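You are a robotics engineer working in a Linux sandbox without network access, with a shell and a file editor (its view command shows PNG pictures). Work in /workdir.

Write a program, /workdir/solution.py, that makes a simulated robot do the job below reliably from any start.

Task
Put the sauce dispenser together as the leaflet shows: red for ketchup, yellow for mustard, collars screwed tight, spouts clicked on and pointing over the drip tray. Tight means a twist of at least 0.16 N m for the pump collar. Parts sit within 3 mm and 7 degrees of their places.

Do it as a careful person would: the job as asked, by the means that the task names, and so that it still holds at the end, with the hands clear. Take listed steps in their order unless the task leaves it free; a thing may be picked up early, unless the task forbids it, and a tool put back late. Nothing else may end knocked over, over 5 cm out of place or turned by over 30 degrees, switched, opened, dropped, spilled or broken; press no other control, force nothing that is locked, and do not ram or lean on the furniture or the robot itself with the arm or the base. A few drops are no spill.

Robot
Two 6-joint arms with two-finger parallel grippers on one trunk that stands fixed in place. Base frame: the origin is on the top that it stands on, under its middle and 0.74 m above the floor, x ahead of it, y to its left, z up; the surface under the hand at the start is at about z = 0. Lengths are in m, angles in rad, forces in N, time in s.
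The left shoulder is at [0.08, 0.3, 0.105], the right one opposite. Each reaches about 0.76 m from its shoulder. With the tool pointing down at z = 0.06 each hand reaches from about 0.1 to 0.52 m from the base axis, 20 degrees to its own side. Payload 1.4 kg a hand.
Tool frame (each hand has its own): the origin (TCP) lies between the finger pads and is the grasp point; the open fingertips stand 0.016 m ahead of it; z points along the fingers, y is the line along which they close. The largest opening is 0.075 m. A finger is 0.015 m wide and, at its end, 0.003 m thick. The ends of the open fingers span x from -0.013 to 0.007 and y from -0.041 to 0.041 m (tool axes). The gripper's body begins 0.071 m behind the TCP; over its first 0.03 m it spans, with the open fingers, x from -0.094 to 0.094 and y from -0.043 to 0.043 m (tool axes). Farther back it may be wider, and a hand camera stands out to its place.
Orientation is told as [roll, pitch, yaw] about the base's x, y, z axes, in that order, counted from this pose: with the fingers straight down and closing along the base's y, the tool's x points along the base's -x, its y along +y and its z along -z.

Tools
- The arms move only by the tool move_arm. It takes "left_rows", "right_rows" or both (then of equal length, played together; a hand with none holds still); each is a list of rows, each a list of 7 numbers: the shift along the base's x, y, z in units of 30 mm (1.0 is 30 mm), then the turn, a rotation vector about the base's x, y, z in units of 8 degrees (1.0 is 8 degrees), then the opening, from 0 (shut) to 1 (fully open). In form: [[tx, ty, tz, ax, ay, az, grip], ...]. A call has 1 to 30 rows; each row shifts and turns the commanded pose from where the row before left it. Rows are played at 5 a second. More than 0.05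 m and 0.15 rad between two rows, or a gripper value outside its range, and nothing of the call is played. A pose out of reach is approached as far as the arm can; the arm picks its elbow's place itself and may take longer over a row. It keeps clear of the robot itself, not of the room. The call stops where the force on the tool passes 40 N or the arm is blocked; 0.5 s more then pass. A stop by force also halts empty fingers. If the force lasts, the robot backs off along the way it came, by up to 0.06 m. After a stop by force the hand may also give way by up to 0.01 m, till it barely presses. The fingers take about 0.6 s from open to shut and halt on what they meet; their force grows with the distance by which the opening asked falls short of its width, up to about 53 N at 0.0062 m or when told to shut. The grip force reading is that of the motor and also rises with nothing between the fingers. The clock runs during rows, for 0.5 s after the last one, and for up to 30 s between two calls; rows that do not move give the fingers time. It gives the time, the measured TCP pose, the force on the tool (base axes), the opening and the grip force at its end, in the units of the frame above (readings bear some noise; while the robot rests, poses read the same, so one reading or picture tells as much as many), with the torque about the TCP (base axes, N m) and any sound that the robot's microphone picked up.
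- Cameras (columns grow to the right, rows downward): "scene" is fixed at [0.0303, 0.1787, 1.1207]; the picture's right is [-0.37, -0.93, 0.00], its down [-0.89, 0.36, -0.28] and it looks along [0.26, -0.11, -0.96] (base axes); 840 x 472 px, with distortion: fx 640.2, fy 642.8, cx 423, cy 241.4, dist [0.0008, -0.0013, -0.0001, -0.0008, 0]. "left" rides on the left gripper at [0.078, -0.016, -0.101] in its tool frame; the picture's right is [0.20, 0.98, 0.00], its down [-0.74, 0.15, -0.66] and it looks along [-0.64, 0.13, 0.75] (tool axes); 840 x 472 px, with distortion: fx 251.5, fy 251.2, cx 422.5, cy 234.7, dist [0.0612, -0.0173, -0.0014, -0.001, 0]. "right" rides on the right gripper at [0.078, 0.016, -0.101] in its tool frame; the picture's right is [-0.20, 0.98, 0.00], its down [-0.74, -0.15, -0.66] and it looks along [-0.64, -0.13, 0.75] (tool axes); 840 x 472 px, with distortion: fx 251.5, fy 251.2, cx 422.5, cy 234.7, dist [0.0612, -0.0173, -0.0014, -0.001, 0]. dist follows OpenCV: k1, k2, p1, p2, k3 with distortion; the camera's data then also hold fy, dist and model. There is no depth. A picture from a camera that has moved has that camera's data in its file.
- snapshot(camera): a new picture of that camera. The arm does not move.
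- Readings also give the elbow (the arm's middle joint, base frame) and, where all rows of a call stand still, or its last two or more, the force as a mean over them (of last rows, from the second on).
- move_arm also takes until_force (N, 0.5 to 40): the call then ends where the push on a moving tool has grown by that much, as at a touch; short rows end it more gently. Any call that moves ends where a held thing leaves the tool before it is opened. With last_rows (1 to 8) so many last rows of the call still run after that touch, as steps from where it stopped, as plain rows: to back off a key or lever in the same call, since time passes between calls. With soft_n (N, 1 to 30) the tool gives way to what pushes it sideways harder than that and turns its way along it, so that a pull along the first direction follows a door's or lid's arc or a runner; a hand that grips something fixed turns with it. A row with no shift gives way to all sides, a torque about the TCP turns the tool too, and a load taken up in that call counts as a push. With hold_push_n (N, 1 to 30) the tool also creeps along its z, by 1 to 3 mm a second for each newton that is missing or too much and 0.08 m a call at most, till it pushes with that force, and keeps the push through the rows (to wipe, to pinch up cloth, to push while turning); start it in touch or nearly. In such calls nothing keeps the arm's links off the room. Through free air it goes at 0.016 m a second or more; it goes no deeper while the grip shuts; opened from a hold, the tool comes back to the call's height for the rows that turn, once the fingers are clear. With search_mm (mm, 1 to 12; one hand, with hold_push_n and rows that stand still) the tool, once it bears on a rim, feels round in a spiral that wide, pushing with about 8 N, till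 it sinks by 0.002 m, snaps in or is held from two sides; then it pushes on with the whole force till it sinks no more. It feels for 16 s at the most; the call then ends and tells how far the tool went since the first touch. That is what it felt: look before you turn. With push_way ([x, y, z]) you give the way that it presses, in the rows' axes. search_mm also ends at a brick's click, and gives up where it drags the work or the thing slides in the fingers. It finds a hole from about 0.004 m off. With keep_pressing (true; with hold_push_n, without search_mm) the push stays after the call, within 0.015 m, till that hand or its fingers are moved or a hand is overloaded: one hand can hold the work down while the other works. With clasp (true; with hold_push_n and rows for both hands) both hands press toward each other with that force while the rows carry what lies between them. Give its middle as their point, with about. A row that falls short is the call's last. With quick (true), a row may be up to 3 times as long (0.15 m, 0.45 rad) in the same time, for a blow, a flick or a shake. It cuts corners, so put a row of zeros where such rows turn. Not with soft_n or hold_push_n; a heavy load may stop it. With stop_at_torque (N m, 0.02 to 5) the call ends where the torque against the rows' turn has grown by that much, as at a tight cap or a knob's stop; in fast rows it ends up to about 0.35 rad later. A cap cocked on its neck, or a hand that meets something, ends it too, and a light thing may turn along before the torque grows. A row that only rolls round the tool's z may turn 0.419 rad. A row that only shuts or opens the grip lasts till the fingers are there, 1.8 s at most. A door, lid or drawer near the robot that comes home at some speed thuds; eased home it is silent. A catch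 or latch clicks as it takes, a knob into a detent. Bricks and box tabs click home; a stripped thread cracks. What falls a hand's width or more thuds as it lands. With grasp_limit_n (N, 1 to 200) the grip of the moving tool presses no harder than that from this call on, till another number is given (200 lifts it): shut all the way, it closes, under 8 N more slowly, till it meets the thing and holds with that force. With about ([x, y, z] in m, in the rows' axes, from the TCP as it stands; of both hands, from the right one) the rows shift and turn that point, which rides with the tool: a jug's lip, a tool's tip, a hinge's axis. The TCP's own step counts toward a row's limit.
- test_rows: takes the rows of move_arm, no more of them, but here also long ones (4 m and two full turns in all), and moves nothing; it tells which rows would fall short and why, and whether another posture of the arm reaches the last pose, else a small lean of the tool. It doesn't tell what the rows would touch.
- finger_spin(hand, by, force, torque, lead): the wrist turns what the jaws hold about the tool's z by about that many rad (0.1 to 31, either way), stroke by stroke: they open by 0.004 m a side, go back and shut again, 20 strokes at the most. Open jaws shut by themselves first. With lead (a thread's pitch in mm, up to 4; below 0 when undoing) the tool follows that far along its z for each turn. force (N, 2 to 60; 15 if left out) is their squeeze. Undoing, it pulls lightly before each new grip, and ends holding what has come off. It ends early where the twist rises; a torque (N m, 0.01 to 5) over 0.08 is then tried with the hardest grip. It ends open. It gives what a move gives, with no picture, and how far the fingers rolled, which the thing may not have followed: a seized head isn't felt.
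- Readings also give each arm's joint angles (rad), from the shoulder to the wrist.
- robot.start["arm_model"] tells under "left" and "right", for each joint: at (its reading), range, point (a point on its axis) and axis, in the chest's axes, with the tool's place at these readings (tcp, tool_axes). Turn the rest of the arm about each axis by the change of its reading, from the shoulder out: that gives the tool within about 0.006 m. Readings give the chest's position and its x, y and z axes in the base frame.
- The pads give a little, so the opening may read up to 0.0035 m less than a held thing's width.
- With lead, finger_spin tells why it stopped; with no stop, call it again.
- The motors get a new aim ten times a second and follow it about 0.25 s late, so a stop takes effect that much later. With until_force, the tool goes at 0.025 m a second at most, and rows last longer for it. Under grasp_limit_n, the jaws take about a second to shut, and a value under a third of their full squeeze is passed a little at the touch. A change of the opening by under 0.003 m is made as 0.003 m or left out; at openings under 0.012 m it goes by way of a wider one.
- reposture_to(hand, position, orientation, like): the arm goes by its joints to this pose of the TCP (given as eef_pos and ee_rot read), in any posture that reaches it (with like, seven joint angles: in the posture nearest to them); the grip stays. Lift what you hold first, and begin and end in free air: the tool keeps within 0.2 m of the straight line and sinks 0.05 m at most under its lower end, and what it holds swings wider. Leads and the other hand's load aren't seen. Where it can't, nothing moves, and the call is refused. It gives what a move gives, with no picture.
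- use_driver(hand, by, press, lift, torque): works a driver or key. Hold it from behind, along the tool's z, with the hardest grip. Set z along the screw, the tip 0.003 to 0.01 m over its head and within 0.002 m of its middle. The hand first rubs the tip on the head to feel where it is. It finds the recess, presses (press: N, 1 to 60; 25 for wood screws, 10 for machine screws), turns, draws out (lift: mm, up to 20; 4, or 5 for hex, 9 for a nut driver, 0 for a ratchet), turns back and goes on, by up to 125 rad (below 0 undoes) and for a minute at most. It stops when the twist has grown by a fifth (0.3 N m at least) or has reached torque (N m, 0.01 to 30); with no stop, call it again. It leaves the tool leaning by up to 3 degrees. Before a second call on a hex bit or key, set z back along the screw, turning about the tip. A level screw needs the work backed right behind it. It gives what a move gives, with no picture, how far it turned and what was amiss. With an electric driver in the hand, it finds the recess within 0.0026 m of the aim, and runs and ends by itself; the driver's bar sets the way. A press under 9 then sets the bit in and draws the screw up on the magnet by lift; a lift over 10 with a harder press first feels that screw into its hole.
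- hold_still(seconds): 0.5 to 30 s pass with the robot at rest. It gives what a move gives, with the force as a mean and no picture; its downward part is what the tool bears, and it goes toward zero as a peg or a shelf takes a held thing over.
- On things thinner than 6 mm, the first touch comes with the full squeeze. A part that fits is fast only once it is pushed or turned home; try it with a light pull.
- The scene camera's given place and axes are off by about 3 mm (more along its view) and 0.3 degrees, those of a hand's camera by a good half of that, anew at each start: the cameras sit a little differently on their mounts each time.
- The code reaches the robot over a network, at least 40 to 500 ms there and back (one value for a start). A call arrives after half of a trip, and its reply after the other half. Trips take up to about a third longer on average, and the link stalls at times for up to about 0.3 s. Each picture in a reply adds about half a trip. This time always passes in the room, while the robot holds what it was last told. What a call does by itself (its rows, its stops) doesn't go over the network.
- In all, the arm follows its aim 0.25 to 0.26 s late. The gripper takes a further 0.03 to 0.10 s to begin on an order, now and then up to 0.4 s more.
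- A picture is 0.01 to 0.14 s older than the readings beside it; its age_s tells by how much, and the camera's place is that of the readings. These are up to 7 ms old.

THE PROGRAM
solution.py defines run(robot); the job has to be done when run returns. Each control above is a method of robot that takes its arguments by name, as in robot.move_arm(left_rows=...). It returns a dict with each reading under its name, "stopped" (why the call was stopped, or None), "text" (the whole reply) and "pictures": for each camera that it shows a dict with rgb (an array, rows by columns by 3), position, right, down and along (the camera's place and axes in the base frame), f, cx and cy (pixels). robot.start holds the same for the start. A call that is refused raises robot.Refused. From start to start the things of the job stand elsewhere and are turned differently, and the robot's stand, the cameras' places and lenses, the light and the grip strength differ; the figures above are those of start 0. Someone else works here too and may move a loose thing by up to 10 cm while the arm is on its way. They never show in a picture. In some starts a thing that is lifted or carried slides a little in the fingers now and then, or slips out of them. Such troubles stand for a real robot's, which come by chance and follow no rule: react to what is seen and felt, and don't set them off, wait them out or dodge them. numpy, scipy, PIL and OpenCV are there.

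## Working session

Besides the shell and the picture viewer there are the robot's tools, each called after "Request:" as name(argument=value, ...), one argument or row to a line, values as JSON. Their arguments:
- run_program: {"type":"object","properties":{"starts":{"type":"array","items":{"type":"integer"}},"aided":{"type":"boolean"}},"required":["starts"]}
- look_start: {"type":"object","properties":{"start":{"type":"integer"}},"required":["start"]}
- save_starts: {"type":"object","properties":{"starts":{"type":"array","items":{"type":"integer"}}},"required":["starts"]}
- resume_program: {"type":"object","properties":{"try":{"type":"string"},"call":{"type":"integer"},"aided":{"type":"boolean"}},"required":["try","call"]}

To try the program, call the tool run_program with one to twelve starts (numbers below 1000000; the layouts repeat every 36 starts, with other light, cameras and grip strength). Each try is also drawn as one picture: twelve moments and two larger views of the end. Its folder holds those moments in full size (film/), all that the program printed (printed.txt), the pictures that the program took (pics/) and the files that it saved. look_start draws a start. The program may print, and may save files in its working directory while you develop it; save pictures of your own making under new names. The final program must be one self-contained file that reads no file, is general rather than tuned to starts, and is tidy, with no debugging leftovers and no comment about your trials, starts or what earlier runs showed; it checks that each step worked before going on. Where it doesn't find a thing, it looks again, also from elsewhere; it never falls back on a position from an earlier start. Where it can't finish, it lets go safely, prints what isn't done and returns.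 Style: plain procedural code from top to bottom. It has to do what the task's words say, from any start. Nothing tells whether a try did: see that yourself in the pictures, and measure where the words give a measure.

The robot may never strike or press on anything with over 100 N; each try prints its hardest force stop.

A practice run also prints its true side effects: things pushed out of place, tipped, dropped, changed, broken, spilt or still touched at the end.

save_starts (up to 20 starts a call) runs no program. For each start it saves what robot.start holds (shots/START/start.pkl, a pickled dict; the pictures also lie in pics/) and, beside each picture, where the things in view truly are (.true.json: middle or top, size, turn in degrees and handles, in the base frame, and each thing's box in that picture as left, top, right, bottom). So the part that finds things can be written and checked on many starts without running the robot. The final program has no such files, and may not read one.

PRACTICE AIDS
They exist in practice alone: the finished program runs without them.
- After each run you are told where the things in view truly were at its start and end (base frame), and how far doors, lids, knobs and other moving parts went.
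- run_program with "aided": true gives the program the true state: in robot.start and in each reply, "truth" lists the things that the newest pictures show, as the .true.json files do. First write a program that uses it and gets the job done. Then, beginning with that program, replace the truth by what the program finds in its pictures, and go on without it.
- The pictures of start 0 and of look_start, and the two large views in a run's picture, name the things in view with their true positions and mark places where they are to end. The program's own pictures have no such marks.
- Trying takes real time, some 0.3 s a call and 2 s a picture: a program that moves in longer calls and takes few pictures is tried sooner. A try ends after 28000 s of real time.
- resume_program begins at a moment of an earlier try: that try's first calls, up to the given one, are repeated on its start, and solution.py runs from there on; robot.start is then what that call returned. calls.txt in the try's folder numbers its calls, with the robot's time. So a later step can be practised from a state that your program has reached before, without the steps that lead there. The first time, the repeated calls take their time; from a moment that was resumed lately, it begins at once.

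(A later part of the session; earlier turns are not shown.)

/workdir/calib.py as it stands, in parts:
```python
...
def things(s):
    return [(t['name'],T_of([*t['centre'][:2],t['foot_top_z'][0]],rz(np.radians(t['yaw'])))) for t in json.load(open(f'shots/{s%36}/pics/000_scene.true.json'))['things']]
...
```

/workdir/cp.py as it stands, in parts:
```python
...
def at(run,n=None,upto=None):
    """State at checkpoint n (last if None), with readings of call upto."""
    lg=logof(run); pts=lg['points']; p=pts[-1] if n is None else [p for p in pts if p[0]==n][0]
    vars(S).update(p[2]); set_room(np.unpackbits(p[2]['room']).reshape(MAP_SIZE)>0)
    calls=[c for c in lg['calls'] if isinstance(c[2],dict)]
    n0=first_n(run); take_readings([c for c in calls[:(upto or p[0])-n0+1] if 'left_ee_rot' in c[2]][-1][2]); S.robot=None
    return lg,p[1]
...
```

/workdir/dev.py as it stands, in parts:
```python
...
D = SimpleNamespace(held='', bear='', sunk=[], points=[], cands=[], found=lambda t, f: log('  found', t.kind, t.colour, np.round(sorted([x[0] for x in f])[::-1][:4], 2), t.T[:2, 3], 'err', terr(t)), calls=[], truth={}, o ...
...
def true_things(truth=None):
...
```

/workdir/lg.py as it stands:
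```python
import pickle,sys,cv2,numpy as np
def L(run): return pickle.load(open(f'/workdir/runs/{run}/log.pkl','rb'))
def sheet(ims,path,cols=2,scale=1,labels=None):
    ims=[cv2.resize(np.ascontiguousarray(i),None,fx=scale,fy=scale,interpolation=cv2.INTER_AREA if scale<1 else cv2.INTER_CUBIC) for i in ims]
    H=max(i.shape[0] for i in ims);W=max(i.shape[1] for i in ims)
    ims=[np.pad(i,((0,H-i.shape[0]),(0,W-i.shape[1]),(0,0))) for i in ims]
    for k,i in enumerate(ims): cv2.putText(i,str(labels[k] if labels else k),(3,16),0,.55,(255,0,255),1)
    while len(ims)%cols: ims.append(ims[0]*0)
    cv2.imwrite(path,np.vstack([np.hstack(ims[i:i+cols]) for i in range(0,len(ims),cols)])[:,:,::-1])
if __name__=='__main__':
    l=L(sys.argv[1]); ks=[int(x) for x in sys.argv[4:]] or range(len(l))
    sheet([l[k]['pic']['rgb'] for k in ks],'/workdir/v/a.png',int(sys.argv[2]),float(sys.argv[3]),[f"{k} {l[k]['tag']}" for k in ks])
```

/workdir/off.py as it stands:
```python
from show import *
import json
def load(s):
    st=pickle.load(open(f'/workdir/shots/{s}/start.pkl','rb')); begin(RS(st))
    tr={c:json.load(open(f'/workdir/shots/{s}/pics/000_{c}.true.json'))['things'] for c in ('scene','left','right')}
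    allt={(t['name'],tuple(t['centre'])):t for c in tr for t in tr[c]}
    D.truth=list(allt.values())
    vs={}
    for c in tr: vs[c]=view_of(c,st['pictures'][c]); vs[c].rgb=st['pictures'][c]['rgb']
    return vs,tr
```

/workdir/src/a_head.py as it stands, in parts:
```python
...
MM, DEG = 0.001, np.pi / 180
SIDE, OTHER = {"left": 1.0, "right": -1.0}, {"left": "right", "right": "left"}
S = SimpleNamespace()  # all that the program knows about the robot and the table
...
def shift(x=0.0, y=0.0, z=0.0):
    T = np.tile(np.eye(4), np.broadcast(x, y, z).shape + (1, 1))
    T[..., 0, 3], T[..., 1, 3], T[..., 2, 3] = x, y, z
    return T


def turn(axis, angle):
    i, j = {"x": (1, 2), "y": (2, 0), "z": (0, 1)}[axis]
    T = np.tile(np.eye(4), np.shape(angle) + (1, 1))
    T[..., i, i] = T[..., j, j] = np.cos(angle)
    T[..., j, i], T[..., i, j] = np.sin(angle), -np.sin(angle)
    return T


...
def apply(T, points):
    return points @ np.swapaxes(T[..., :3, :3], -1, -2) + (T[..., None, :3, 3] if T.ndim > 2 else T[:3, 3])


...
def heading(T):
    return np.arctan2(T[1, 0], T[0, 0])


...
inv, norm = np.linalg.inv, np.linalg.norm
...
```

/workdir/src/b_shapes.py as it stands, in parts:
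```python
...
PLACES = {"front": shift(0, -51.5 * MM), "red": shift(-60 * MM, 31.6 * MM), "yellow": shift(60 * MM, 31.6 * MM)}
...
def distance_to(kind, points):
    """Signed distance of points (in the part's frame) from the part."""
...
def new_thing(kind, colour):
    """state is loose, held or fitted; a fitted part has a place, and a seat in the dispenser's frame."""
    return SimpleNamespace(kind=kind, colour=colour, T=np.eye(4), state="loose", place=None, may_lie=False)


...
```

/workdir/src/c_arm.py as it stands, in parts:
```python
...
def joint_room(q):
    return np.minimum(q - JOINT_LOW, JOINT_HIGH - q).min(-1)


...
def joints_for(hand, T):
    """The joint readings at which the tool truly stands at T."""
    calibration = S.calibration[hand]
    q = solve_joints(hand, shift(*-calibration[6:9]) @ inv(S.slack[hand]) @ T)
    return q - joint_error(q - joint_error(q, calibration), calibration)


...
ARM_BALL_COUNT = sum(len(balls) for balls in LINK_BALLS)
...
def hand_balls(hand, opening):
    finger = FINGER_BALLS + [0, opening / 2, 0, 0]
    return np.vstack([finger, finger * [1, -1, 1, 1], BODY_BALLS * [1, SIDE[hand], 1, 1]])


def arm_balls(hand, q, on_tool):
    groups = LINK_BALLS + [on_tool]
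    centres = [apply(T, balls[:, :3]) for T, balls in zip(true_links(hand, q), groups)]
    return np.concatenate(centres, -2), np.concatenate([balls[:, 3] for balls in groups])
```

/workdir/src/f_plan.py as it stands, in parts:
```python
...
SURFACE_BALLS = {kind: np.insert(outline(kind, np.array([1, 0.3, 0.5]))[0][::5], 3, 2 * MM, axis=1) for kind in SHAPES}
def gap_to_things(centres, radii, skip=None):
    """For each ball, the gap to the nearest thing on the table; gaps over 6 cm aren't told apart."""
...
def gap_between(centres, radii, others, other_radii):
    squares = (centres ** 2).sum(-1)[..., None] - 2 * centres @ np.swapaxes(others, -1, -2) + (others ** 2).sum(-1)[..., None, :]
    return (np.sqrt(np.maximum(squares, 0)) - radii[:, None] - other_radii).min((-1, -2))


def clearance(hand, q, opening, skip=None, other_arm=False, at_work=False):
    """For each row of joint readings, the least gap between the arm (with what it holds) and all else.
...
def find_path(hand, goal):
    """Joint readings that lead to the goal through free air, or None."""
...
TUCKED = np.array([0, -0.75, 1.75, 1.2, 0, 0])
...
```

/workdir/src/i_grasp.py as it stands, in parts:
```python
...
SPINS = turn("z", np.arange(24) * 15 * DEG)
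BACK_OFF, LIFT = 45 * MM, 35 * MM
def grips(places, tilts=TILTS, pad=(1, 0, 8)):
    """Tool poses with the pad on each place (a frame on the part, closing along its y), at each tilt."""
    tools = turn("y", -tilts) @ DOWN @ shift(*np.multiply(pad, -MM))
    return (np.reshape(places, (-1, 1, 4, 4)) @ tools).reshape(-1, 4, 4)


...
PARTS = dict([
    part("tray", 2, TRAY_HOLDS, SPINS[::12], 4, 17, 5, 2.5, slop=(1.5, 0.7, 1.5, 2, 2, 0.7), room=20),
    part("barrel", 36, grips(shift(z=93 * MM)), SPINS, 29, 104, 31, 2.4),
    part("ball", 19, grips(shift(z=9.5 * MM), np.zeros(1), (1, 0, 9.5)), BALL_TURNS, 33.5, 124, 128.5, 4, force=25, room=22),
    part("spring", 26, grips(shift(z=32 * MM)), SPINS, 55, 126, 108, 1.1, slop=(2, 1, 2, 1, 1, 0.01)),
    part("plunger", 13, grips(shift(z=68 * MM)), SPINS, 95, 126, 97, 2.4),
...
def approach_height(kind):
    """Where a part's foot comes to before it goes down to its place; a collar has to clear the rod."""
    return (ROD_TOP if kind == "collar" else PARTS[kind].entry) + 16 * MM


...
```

```bash
cd /workdir && cat src/g_find.py
```

```text
# ---------------------------------------------------------------- finding things

WANTED = [("dispenser", None), ("tray", None), ("plunger", "red"), ("plunger", "yellow"), ("spout", "red"), ("spout", "yellow"),
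          ("rest", None)] + [(kind, None) for kind in ("collar", "barrel", "ball", "spring") for _ in range(2)]
TONES = {"dispenser": "plain", "tray": "dark", "collar": "dark", "barrel": "light", "rest": "light", "spring": "plain", "ball": "plain"}
HEADINGS = {"dispenser": np.arange(0, 360, 30), "spout": np.arange(0, 360, 8), "tray": np.arange(0, 180, 12), "rest": np.arange(0, 180, 20)}
GRID_STEP, REST_TOP = 4 * MM, 14 * MM
SEARCH_GRID = np.stack(np.meshgrid(np.arange(-0.16, 0.92, GRID_STEP), np.arange(-0.85, 0.85, GRID_STEP), [0], indexing="ij"), -1)[:, :, 0]
IN_REACH = np.minimum(*[norm(SEARCH_GRID - base_of(hand), axis=2) for hand in SIDE]) < 0.85
WORK_AREA = SEARCH_GRID[70:190:4, 90:340:4].reshape(-1, 3)


def ramp(values, low, high):
    return np.clip((values - low) / (high - low), 0, 1)


def tones(view):
    """For each tone, how much each pixel has it, as against the blue of the table."""
    if view.tones is None:
        red, green, blue = np.moveaxis(np.log(view.image + 6), -1, 0)
        measures = np.array([red - blue, red - green, green - blue, (red + green + blue) / 3])
        pixels = project(view, WORK_AREA)
        pixels = pixels[~at_pixels(view.robot, pixels, True) & ~in_the_way(view, WORK_AREA, None)]
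        samples = np.array([at_pixels(m, pixels) for m in measures]) if len(pixels) > 30 else measures[:, ~view.robot]
        table = np.median(samples[:, samples[0] <= np.median(samples[0])], axis=1)
        warmth, redness, yellowness, brightness = measures - table[:, None, None]
        red, yellow = ramp(redness, 0.5, 0.8), ramp(yellowness, 0.55, 0.95)
        grey = 1 - np.maximum(red, yellow)
        dark = grey * ramp(-brightness, 0.2, 0.6) * ramp(warmth, 0.05, 0.2)
        other = np.maximum(ramp(warmth, 0.08, 0.28), ramp(-brightness, 0.6, 1.0))
        view.tones = {"red": red * (1 - yellow), "yellow": yellow, "other": other, "plain": grey * other, "dark": dark,
                      "light": grey * other * ramp(brightness, -0.5, 0.1)}
    return view.tones


def silhouettes(view, kind, T):
    """The pixels of the corners of each convex piece of a part."""
    if kind == "ball":
        centre = apply(T, MIDDLE[kind])
        return [project(view, centre + mirrored_horizon(view.T[:3, 3] - centre) * MIDDLE[kind][2])]
    hulls = [points[depth_in(view, points) > 4 * MM] for points in (apply(T, hull) for hull in HULLS[kind])]
    return [project(view, points) for points in hulls if len(points)]


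def off_white(view, rest):
    """The pixels of the ball rest's top without its holes, and how much each pixel differs from that top's white."""
    top, holes = np.zeros((2, *view.robot.shape), np.uint8)
    paint(top, project(view, apply(rest.T, CORNERS * [0.049, 0.019, 0] + [0, 0, REST_TOP])))
    for x in (-25 * MM, 25 * MM):
        paint(holes, project(view, apply(rest.T, CIRCLE * 7 * MM + [x, 0, REST_TOP])))
    top, brightness = top > holes, np.log(view.image.mean(2) + 6)
    return top, np.where(top, ramp(np.median(brightness[top]) - brightness, 0.08, 0.3), 1) if top.any() else 1


def mask_known(views, sought=None):
    """Marks as free the pixels that show neither the robot nor a known thing. For a ball, the top of its rest is like the table."""
    for view in views:
        mask, view.unlike = view.robot.astype(np.uint8), 1
        for thing in sorted(S.things, key=lambda thing: thing.kind != "rest"):
            if thing is not sought and depth_in(view, middle_of(thing)) > 15 * MM - RADIUS[thing.kind]:
                for pixels in silhouettes(view, thing.kind, thing.T):
                    paint(mask, pixels)
                if thing.kind == "rest" and sought and sought.kind == "ball":
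                    top, view.unlike = off_white(view, thing)
                    mask[top & ~view.robot] = 0
        view.free = cv2.dilate(mask, np.ones((3, 3))) == 0
        view.tone = sought and tones(view)[sought.colour or TONES[sought.kind]] * view.unlike
        view.other = tones(view)["other"] * view.unlike


def likeness(view, thing, T):
    """How well the thing's silhouette at T, in its tone, stands out from the table; and how much of it is in sight."""
    if depth_in(view, apply(T, POINTS[thing.kind])).min() < 15 * MM:
        return 0.0, 0.0
    pieces = silhouettes(view, thing.kind, T)
    pixels = np.vstack(pieces)
    rim = int(np.clip(4 * MM * view.f[0] / norm(T[:3, 3] - view.T[:3, 3]), 2, 6))
    low, high = pixels.min(0).astype(int) - rim - 2, pixels.max(0).astype(int) + rim + 3
    (x0, y0), (x1, y1) = np.maximum(low, 0), np.minimum(high, view.free.shape[::-1])
    if min(x1 - x0, y1 - y0) < 3 or (high - low).max() > 1200:
        return 0.0, 0.0
    mask = np.zeros((high - low)[::-1], np.uint8)
    for piece in pieces:
        paint(mask, piece - low)
    window, inner = np.s_[y0:y1, x0:x1], np.s_[y0 - low[1]:y1 - low[1], x0 - low[0]:x1 - low[0]]
    inside = (mask[inner] > 0) & view.free[window]
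    around = (cv2.dilate(mask, np.ones((2 * rim + 1,) * 2)) > mask)[inner] & view.free[window]
    if min(inside.sum(), around.sum()) < 12:
        return 0.0, 0.0
    tone, other = view.tone[window], view.other[window]
    return tone[inside].mean() - (0.6 * tone[around] + 0.4 * other[around]).mean(), inside.sum() / mask.sum()


def evidence(views, thing, T):
    """The likeness over all pictures, and how much of the thing they show in all."""
    scores, shares = np.array([likeness(view, thing, T) for view in views]).T
    return scores @ shares / (shares.sum() + 0.25), shares.sum()


def climb(views, thing, T):
    """Shifts and turns the pose on the table till the silhouette fits best."""
    best = evidence(views, thing, T)[0]
    for size in np.array([16, 8, 4, 2, 1]) * MM:
        for _ in range(8 if size < RADIUS[thing.kind] / 2 else 0):
            steps, frame = np.array([-size, size]), shift(*apply(T, MIDDLE[thing.kind])) @ turn("z", heading(T))
            moves = [*shift(x=steps), *shift(y=steps)]
            if thing.kind in HEADINGS or lying(T):
                moves += [*turn("z", steps / RADIUS[thing.kind])]
            trials = frame @ np.array(moves) @ inv(frame) @ T
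            merits = [evidence(views, thing, trial)[0] for trial in trials]
            if max(merits) <= best:
                break
            best, T = max(merits), trials[np.argmax(merits)]
    return T


def blobs(views, thing):
    """Places on the table where patches of the thing's tone and about its size show."""
    height = 0.09 if thing.kind == "dispenser" else MIDDLE[thing.kind][2]
    sums = 0
    for view in views:
        layers = np.dstack([view.tone, view.other, np.ones_like(view.free)])
        pixels = project(view, SEARCH_GRID + [0, 0, height]).astype(np.float32)
        sums = sums + cv2.remap(layers * view.free[..., None], pixels, None, cv2.INTER_LINEAR)
    tone, other = np.moveaxis(sums[..., :2] / np.maximum(sums[..., 2:], 1), -1, 0)
    width = np.ptp(POINTS[thing.kind][:, :2], axis=0).min() / GRID_STEP
    too_wide = cv2.morphologyEx(np.where(sums[..., 2] < 0.9, 1, other), cv2.MORPH_OPEN, np.ones((int(0.75 * width) * 2 + 5,) * 2))
    size = 0.3 * width
    response = cv2.GaussianBlur(tone * (1 - too_wide), (0, 0), size) - 0.7 * cv2.GaussianBlur(other, (0, 0), 2.5 * size)
    peaks = (response == cv2.dilate(response, np.ones((2 * int(size) + 3,) * 2))) & (response > 0.08) & IN_REACH
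    places = SEARCH_GRID[peaks][np.argsort(-response[peaks])]
    return [p for p in places if all(kind != thing.kind or norm(p - ghost) > 0.025 for kind, ghost in S.ghosts)][:10]


def fit_resting(view, thing, expected, lift=0.01):
    """Fits a thing that rests on a level top to the picture's edges, drawn toward the expected pose. Gives the share confirmed."""
    doubt = [3.5, 3.5, lift, 0.01, 0.01, 5 if thing.kind in HEADINGS or lying(thing.T) else 0.01]
    frame = shift(*apply(expected, MIDDLE[thing.kind]))
    start, thing.T = difference(thing.T @ inv(expected) @ frame, frame), expected
    motion, match = refine(view, [thing], frame, doubt, start, (5, 3, 2, 2) if view.camera == "scene" else (8, 5, 3, 2, 2))
    thing.T = motion @ expected
    return match


def likely_poses(views, thing):
    """Poses on the table, or for a ball on its rest, in which the thing looks more or less like the pictures; the best first."""
    series = [turn("z", HEADINGS.get(thing.kind, np.zeros(1)) * DEG)]
    if thing.may_lie and thing.kind in LYING:
        series.append(turn("z", np.arange(0, 360, 15) * DEG) @ LYING[thing.kind])
    series = [shift(*place) @ poses for place in blobs(views, thing) for poses in series]
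    if thing.kind == "ball":
        series += [rest.T @ shift(np.arange(-48, 49, 6) * MM, y * MM, REST_TOP) for rest in loose("rest") for y in range(-18, 19, 6)]
    starts = []
    for poses in series:
        merits = np.array([evidence(views, thing, T)[0] for T in poses])
        peaks = (merits >= np.roll(merits, 1)) & (merits >= np.roll(merits, -1)) | (thing is S.dispenser)
        starts += [(merit, T) for merit, T in zip(merits[peaks], poses[peaks]) if merit > 0.1]
    return [T for _, T in sorted(starts, key=lambda start: -start[0])]


def sightings(views, thing):
    """Poses at which the pictures may show the thing, each with its merit."""
    for start in likely_poses(views, thing)[:18 if thing is S.dispenser else 10 if thing.may_lie else 5]:
        thing.T, match = climb(views, thing, start), 0.6
        if thing.kind not in SHINY:
            match = fit_resting(max(views, key=lambda view: detail(view, thing)), thing, thing.T)
        score = evidence(views, thing, thing.T)[0]
        D.cands.append((thing.kind, thing.colour, score, match, thing.T))  #DEV
        if score > {"ball": 0.5, "spring": 0.35}.get(thing.kind, 0.27) and match > 0.4:
            yield score + match, thing.T


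def detail(view, thing):
    """How well a picture shows the thing: the share in sight, weighed by its size there."""
    return likeness(view, thing, thing.T)[1] ** 2 * view.f[0] / norm(view.T[:3, 3] - thing.T[:3, 3])


def lose(thing, may_lie=True):
    S.things = [other for other in S.things if other is not thing]
    S.missing.append(thing)
    thing.state, thing.may_lie = "loose", may_lie


def loose(kind=None):
    return [thing for thing in S.things if thing.state == "loose" and kind in (None, thing.kind)]


def update_map(views):
    """Forgets loose things that the pictures contradict, and looks in them for all that is missing."""
    for thing in loose():
        mask_known(views, thing)
        score, seen = evidence(views, thing, thing.T)
        if seen > 0.6 and score < 0.1 and lowest(thing) < 3.5 * MM:
            log("  lost", thing.kind, thing.colour, round(score, 2), round(seen, 2), thing.T[:2, 3])  #DEV
            lose(thing)
    wanted, S.missing = sorted(S.missing, key=lambda thing: WANTED.index((thing.kind, thing.colour))), []
    for thing in wanted:
        mask_known(views, thing)
        found = list(sightings(views, thing))
        if found:
            thing.T = max(found, key=lambda sighting: sighting[0])[1]
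            clear_room(thing)
            D.found(thing, found)  #DEV
        (S.things if found else S.missing).append(thing)
    for thing in S.things:
        if thing.state == "fitted":
            thing.T = S.dispenser.T @ thing.seat


def map_room(views):
    """Maps what else stands on the table: all that no picture sees the table through."""
    hidden, seen = VOXELS[..., 0] > 0.08, np.zeros(MAP_SIZE, bool)
    mask_known(views)
    for view in views:
        table = cv2.erode((view.other < 0.4).astype(np.uint8), np.ones((3, 3)))
        shows = at_pixels(view.free * (1 + table), project(view, VOXELS[hidden]))
        seen[hidden] |= shows == 1
        hidden[hidden] = shows < 2
    set_room(ndimage.binary_opening(np.logical_and.accumulate(hidden & seen, axis=2), np.ones((3, 3, 3))))


def set_room(filled):
    S.room = ndimage.distance_transform_edt(~filled) * CELL if filled.any() else np.ones(MAP_SIZE)


def clear_room(thing):
    """Takes a thing that has now been found off the map of unknown things."""
    filled = S.room == 0
    own = distance_to(thing.kind, apply(inv(thing.T), VOXELS[filled])) < 25 * MM
    if own.any():
        filled[filled] = ~own
        set_room(ndimage.binary_opening(filled, np.ones((3, 3, 3))))
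```

View /workdir/v/a.png

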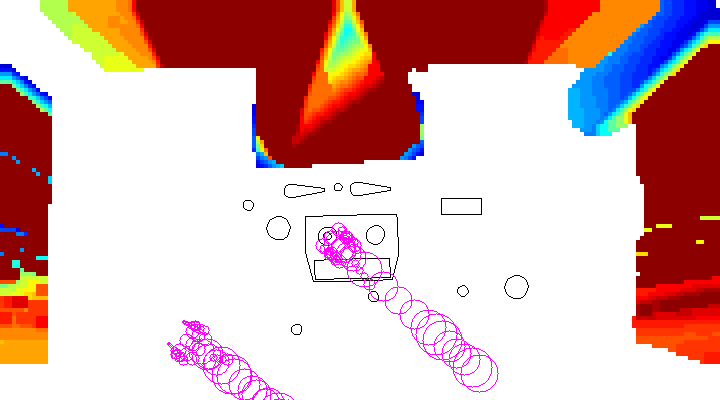

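```bash
cd /workdir && cat > t.py <<'EOF'
from cp import *
D.out=open('/dev/null','w')
lg,steps=at('022_start2',49,92)
m=[m for m in lg['views'] if m['n']==92][-1]
S.things=m['things']; S.dispenser=[t for t in S.things if t.kind=='dispenser'][0]
t=[t for t in S.things if t.state=='held'][0]; S.held['left']=t; S.slack=m['extra']['slack']; S.slack['left']=np.eye(4)
print(S.dispenser.T[:3,3],heading(S.dispenser.T)/DEG)
hand='left'
for spin in SPINS[::12]:
    tool=S.dispenser.T@PLACES['front']@shift(z=approach_height('tray'))@spin@inv(t.in_hand)
    q=joints_for(hand,tool); print(q,joint_room(q),tool[:3,3],clearance(hand,q[None],S.opening[hand],other_arm=True),clearance(hand,q[None],S.opening[hand],at_work=True), clearance(hand,S.q[hand][None],S.opening[hand],other_arm=True))
    on=hand_balls(hand,S.opening[hand]); on=np.vstack([on, np.c_[apply(t.in_hand, SURFACE_BALLS[t.kind][:, :3]), SURFACE_BALLS[t.kind][:, 3]]])
    c,r=arm_balls(hand,q,on)
    print(gap_between(c[ARM_BALL_COUNT:],r[ARM_BALL_COUNT:],c[:6],r[:6]+15*MM), gap_to_things(c[2:],r[2:]).min(), gap_to_things(c[2:],r[2:]).argmin()+2-ARM_BALL_COUNT)
    print(find_path(hand,q))
EOF
python3 t.py
```

```text
[0.275 0.334 0.   ] -91.71051979318699
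[ 0.331 -0.487  2.448  1.161  0.007  1.169] 0.3738083888421997 [0.2   0.308 0.059] [0.007] [0.01] [0.029]
0.015183599482495355 0.007200459726955764 74
None
[ 0.105 -0.315  2.347  1.096 -0.015 -1.747] 0.3123175885868281 [0.247 0.364 0.059] [-0.006] [-0.006] [0.029]
0.03736741484410186 -0.0058495817835100255 6
[array([-0.988,  0.034,  1.625,  1.117, -0.017, -0.908]), array([ 0.105, -0.665,  2.347,  1.096, -0.015, -1.747]), array([ 0.105, -0.315,  2.347,  1.096, -0.015, -1.747])]
```

```bash
cd /workdir && cat t2.py; cat > t.py <<'EOF'
import cv2,numpy as np
from lg import sheet
ims=[cv2.imread(f'shots/{s}/pics/000_scene.png')[:,:,::-1] for s in (7,25,12,17,5,3)]
sheet(ims,'v/a.png',2,1,[str(s) for s in (7,25,12,17,5,3)])
EOF
ls shots/7 shots/7/pics; python3 t.py
```

```text
"""Plan feasibility for all layouts, from the true places."""
from off import *
D.out=open('/dev/null','w')
for s in [int(a) for a in sys.argv[1:]] or range(36):
    vs,tr=load(s); S.things=[]; S.missing=[]
    for k,T,x in true_things():
        t=new_thing(k,None); t.T=T; S.things.append(t)
        if k=='dispenser': S.dispenser=t
    if not any(t.kind=='dispenser' for t in S.things): print(s,'no dispenser'); continue
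    for h in SIDE: S.q[h]=TUCKED+[.9*SIDE[h],0,0,0,0,0]
    out=[]
    for kind in PARTS:
        for t in [t for t in S.things if t.kind==kind]:
            take=options(t,t.T); res=[]
            for place in (['front'] if kind=='tray' else ['red','yellow']):
                goal=S.dispenser.T@PLACES[place]@shift(z=PARTS[kind].release)
                put=options(t,goal,approach_height(kind)-PARTS[kind].release)
                res.append((cheapest(t,take,put,goal).cost,min(put[h][0].min() for h in SIDE)))
            tk=min(take[h][0].min() for h in SIDE); res=np.array(res)
            if tk>4 or res[:,1].max()>4: out.append(f"{kind}@{t.T[0,3]:.2f},{t.T[1,3]:.2f} take {tk:.1f} put {res[:,1].max():.1f}")
            elif res[:,0].min()>7: out.append('d:'+kind[:3])
        S.things=[t for t in S.things if t.kind!=kind]
    print(s,*out,sep='; ',flush=True)
print(clearance('left',S.q['left'][None],.075))
shots/7:
pics
start.pkl

shots/7/pics:
000_left.json
000_left.png
000_left.true.json
000_right.json
000_right.png
000_right.true.json
000_scene.json
000_scene.png
000_scene.true.json
```

View /workdir/v/a.png

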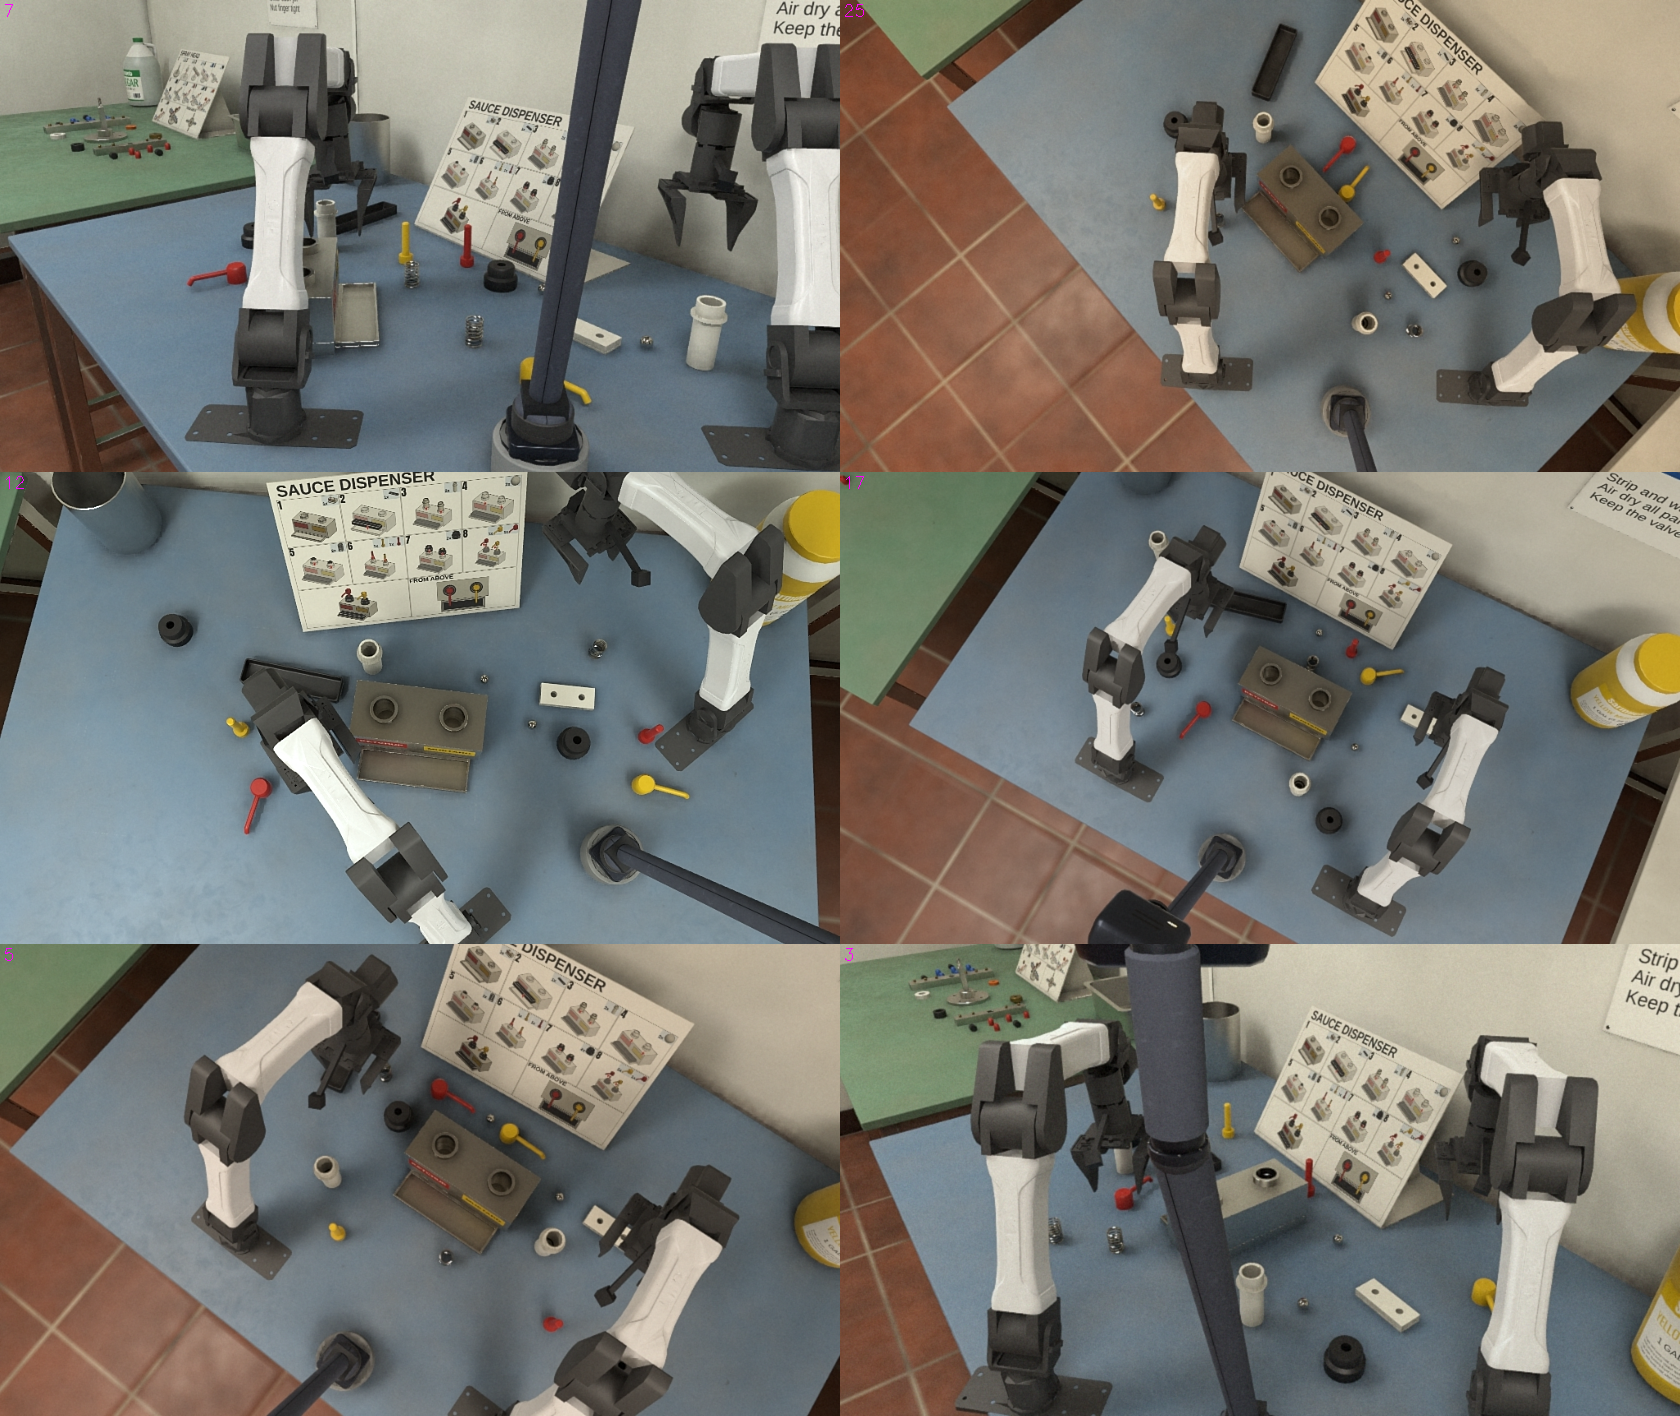

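```bash
cd /workdir && cat off.py; python3 t2.py 2>&1 | cut -c1-200
```

```text
from show import *
import json
def load(s):
    st=pickle.load(open(f'/workdir/shots/{s}/start.pkl','rb')); begin(RS(st))
    tr={c:json.load(open(f'/workdir/shots/{s}/pics/000_{c}.true.json'))['things'] for c in ('scene','left','right')}
    allt={(t['name'],tuple(t['centre'])):t for c in tr for t in tr[c]}
    D.truth=list(allt.values())
    vs={}
    for c in tr: vs[c]=view_of(c,st['pictures'][c]); vs[c].rgb=st['pictures'][c]['rgb']
    return vs,tr
0
1
2
3; d:tra; d:spo
4
5; d:spo
6
7; tray@0.78,0.31 take inf put 0.8; d:spo
8; d:spo
9
10
11
12; collar@0.83,0.36 take inf put 0.7; d:spo
13; d:spo
14; d:spo
15
16
17; spring@0.48,0.03 take inf put 0.7; d:spo
18
19; d:spo
20
21; d:spo
22; d:spo
23; d:spo
24; d:spo
25; tray@0.78,0.19 take inf put 1.0; spout@0.59,0.01 take inf put 0.7; d:spo
26; d:spo
27; d:spo; d:spo
28
29; d:spo
30
31
32; d:spo
33; d:spo; d:spo
34; d:spo
35
[0.06]
```

```bash
cd /workdir && cat > t5.py <<'EOF'
from off import *
D.out=open('/dev/null','w')
def setup(s,before=None):
    vs,tr=load(s); S.things=[]; S.missing=[]
    for k,T,x in true_things():
        t=new_thing(k,None); t.T=T; S.things.append(t)
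        if k=='dispenser': S.dispenser=t
    for h in SIDE: S.q[h]=TUCKED+[.9*SIDE[h],0,0,0,0,0]
    for kind in PARTS:
        if kind==before: break
        S.things=[t for t in S.things if t.kind!=kind]
    return vs
def best(t,holds,alike,top=2):
    how=PARTS[t.kind]
    for hand in SIDE:
        tools=(t.T@alike[:,None]@holds).reshape(-1,4,4); op=how.opening
        q=joints_for(hand,tools); room=joint_room(q); ok=room>0.035
        if not ok.any(): print(' ',hand,'no reach',room.max().round(3)); continue
        tools,q=tools[ok],q[ok]; g=clearance(hand,q,op,t,at_work=True)
        g2=np.array([np.where(joint_room(qq)>.035,clearance(hand,np.nan_to_num(qq),o,t,at_work=True),-1) for qq,o in ((joints_for(hand,shift(z=LIFT)@tools),how.width),(joints_for(hand,tools@shift(z=-BACK_OFF)),op))])
        for i in np.argsort(-np.minimum(g,g2.min(0)))[:top]:
            c,r=arm_balls(hand,q[i],hand_balls(hand,op)); c,r=c[2:],r[2:]
            gs={'table':(c[:,2]-r)}
            for u in S.things:
                if u is not t: gs[u.kind+str(np.round(u.T[:2,3],2))]=distance_to(u.kind,apply(inv(u.T),c))-r
            w=sorted(gs,key=lambda k:gs[k].min())[:2]
            print(' ',hand,'tilt',round(np.arccos(-tools[i,2,2])/DEG),'q',q[i].round(1),'gap',(g[i]/MM).round(),(g2[:,i]/MM).round(),[(k,int(gs[k].argmin()+2-ARM_BALL_COUNT),round(gs[k].min()/MM)) for k in w])
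FT=np.arange(-60,78,3)*DEG; FS=turn('z',np.arange(72)*5*DEG)
if __name__=='__main__':
  for s,kind,xy in ((7,'tray',(.78,.31)),(25,'tray',(.78,.19)),(25,'spout',(.59,.01)),(17,'spring',(.48,.03)),(5,'ball',(.527,.049))):
    setup(s,kind); t=min((t for t in S.things if t.kind==kind),key=lambda t:norm(t.T[:2,3]-xy))
    print(s,kind,t.T[:2,3],round(heading(t.T)/DEG),'disp',S.dispenser.T[:2,3],round(heading(S.dispenser.T)/DEG))
    holds,alike={'tray':(grips([shift(0, -23 * MM, 19 * MM) @ spin @ shift(x * MM) for spin in SPINS[::12] for x in (-30, -45, -65, -82)]+ [shift(93 * MM, y*MM, 19 * MM) @ spin for spin in SPINS[6::12] for y in (-12,0,12)], FT),SPINS[::12]),
     'spout':(grips(shift(z=14 * MM) @ turn("z", np.add.outer([90, 270], np.arange(-40,41,10)) * DEG), FT),SPINS[:1]),'spring':(grips(shift(z=32*MM),FT),FS),
     'ball':(PARTS['ball'].holds,(FS[:, None] @ shift(z=9.5 * MM) @ turn("y", -FT) @ shift(z=-9.5 * MM)).reshape(-1, 4, 4))}[kind]
    best(t,holds,alike)
    if kind!='ball':
        S.things=[S.dispenser,t]; print('  alone'); best(t,holds,alike,1)
EOF
python3 t5.py
```

```text
7 tray [0.779 0.31 ] -37 disp [0.333 0.298] 9
  left tilt 54 q [ 0.2  1.1  0.7  0.5 -0.6 -0.6] gap -23.0 [ -5. -11.] [('barrel[0.61 0.35]', 24, -18), ('table', 36, 2)]
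  left tilt 57 q [ 0.2  1.1  0.7  0.5 -0.7 -0.5] gap -32.0 [ -5. -19.] [('barrel[0.61 0.35]', 24, -13), ('table', 36, -5)]
  right no reach -0.066
  alone
  left tilt 54 q [ 0.2  1.1  0.7  0.5 -0.6 -0.6] gap -2.0 [33. 53.] [('table', 36, 2), ('dispenser[0.33 0.3 ]', -10, 35)]
  right no reach -0.066
25 tray [0.784 0.19 ] 162 disp [0.416 0.121] -135
  left tilt 48 q [-0.1  1.1  0.8  0.5 -0.2 -0.2] gap 5.0 [17.  2.] [('barrel[0.6  0.21]', 24, 10), ('table', 0, 12)]
  left tilt 51 q [-0.1  1.1  0.7  0.4 -0.2 -0.2] gap 15.0 [12.  1.] [('table', 36, 10), ('barrel[0.6  0.21]', 36, 20)]
  right no reach -0.066
  alone
  left tilt 48 q [-0.1  1.1  0.8  0.5 -0.2 -0.2] gap 54.0 [60. 60.] [('table', 0, 12), ('dispenser[0.42 0.12]', 36, 81)]
  right no reach -0.066
25 spout [0.588 0.011] -129 disp [0.416 0.121] -135
  left tilt 39 q [-0.6  1.   0.8  0.7  0.4  0.5] gap 2.0 [13. -7.] [('table', 12, 6), ('spout[0.47 0.01]', 36, 7)]
  left tilt 42 q [-0.6  1.   0.9  0.6  0.4  0.5] gap -3.0 [12. -9.] [('spout[0.47 0.01]', 36, 2), ('table', 12, 6)]
  right tilt 42 q [ 0.6  1.   0.8  0.6 -0.4 -0.5] gap -13.0 [-13. -33.] [('dispenser[0.42 0.12]', 36, -8), ('spout[0.47 0.01]', 36, 1)]
  right tilt 45 q [ 0.6  1.   0.9  0.5 -0.4 -0.4] gap -14.0 [-14. -36.] [('dispenser[0.42 0.12]', 36, -9), ('spout[0.47 0.01]', 36, -2)]
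  alone
  left tilt 39 q [-0.6  1.   0.8  0.7  0.4  0.5] gap 13.0 [13. -7.] [('table', 12, 6), ('dispenser[0.42 0.12]', 36, 18)]
  right tilt 42 q [ 0.6  1.   0.8  0.6 -0.4 -0.5] gap -13.0 [-13. -33.] [('dispenser[0.42 0.12]', 36, -8), ('table', 0, 6)]
17 spring [0.481 0.028] 9 disp [0.359 0.03 ] -90
  left tilt 15 q [-0.6  0.9  0.8  1.2  0.1  0.4] gap 10.0 [23. 12.] [('dispenser[0.36 0.03]', 21, 11), ('table', 12, 24)]
  left tilt 15 q [-0.6  0.9  0.8  1.2  0.1  0.5] gap 10.0 [24. 14.] [('dispenser[0.36 0.03]', 21, 14), ('table', 12, 24)]
  right tilt 21 q [ 0.7  1.   0.7  1.1 -0.1 -0.3] gap -2.0 [18.  2.] [('dispenser[0.36 0.03]', 9, 0), ('table', 0, 24)]
  right tilt 48 q [0.5 0.9 0.9 1.  0.8 1.2] gap -5.0 [19. 10.] [('dispenser[0.36 0.03]', 8, -5), ('spout[ 0.52 -0.1 ]', 36, 1)]
  alone
  left tilt 15 q [-0.6  0.9  0.8  1.2  0.1  0.4] gap 10.0 [23. 12.] [('dispenser[0.36 0.03]', 21, 11), ('table', 12, 24)]
  right tilt 51 q [ 0.3  1.1  0.9  1.1  0.9 -1.6] gap 6.0 [21. 17.] [('dispenser[0.36 0.03]', 19, 6), ('table', 30, 8)]
5 ball [0.527 0.049] -119 disp [0.375 0.015] -89
  left tilt 9 q [-0.4  1.   0.8  1.3 -0.1  2. ] gap 20.0 [27. 30.] [('table', 12, 3), ('spout[0.52 0.17]', 4, 20)]
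  left tilt 27 q [-0.4  1.   0.7  1.2 -0.4 -1.1] gap 19.0 [28. 29.] [('table', 0, 3), ('spout[0.52 0.  ]', 16, 23)]
  right tilt 39 q [0.5 1.1 0.7 1.  0.5 0.8] gap 12.0 [20. 13.] [('table', 12, 3), ('spout[0.52 0.  ]', 5, 12)]
  right tilt 42 q [0.5 1.  0.8 0.8 0.6 0.8] gap 10.0 [20. 11.] [('table', 12, 3), ('spout[0.52 0.  ]', 5, 10)]
```

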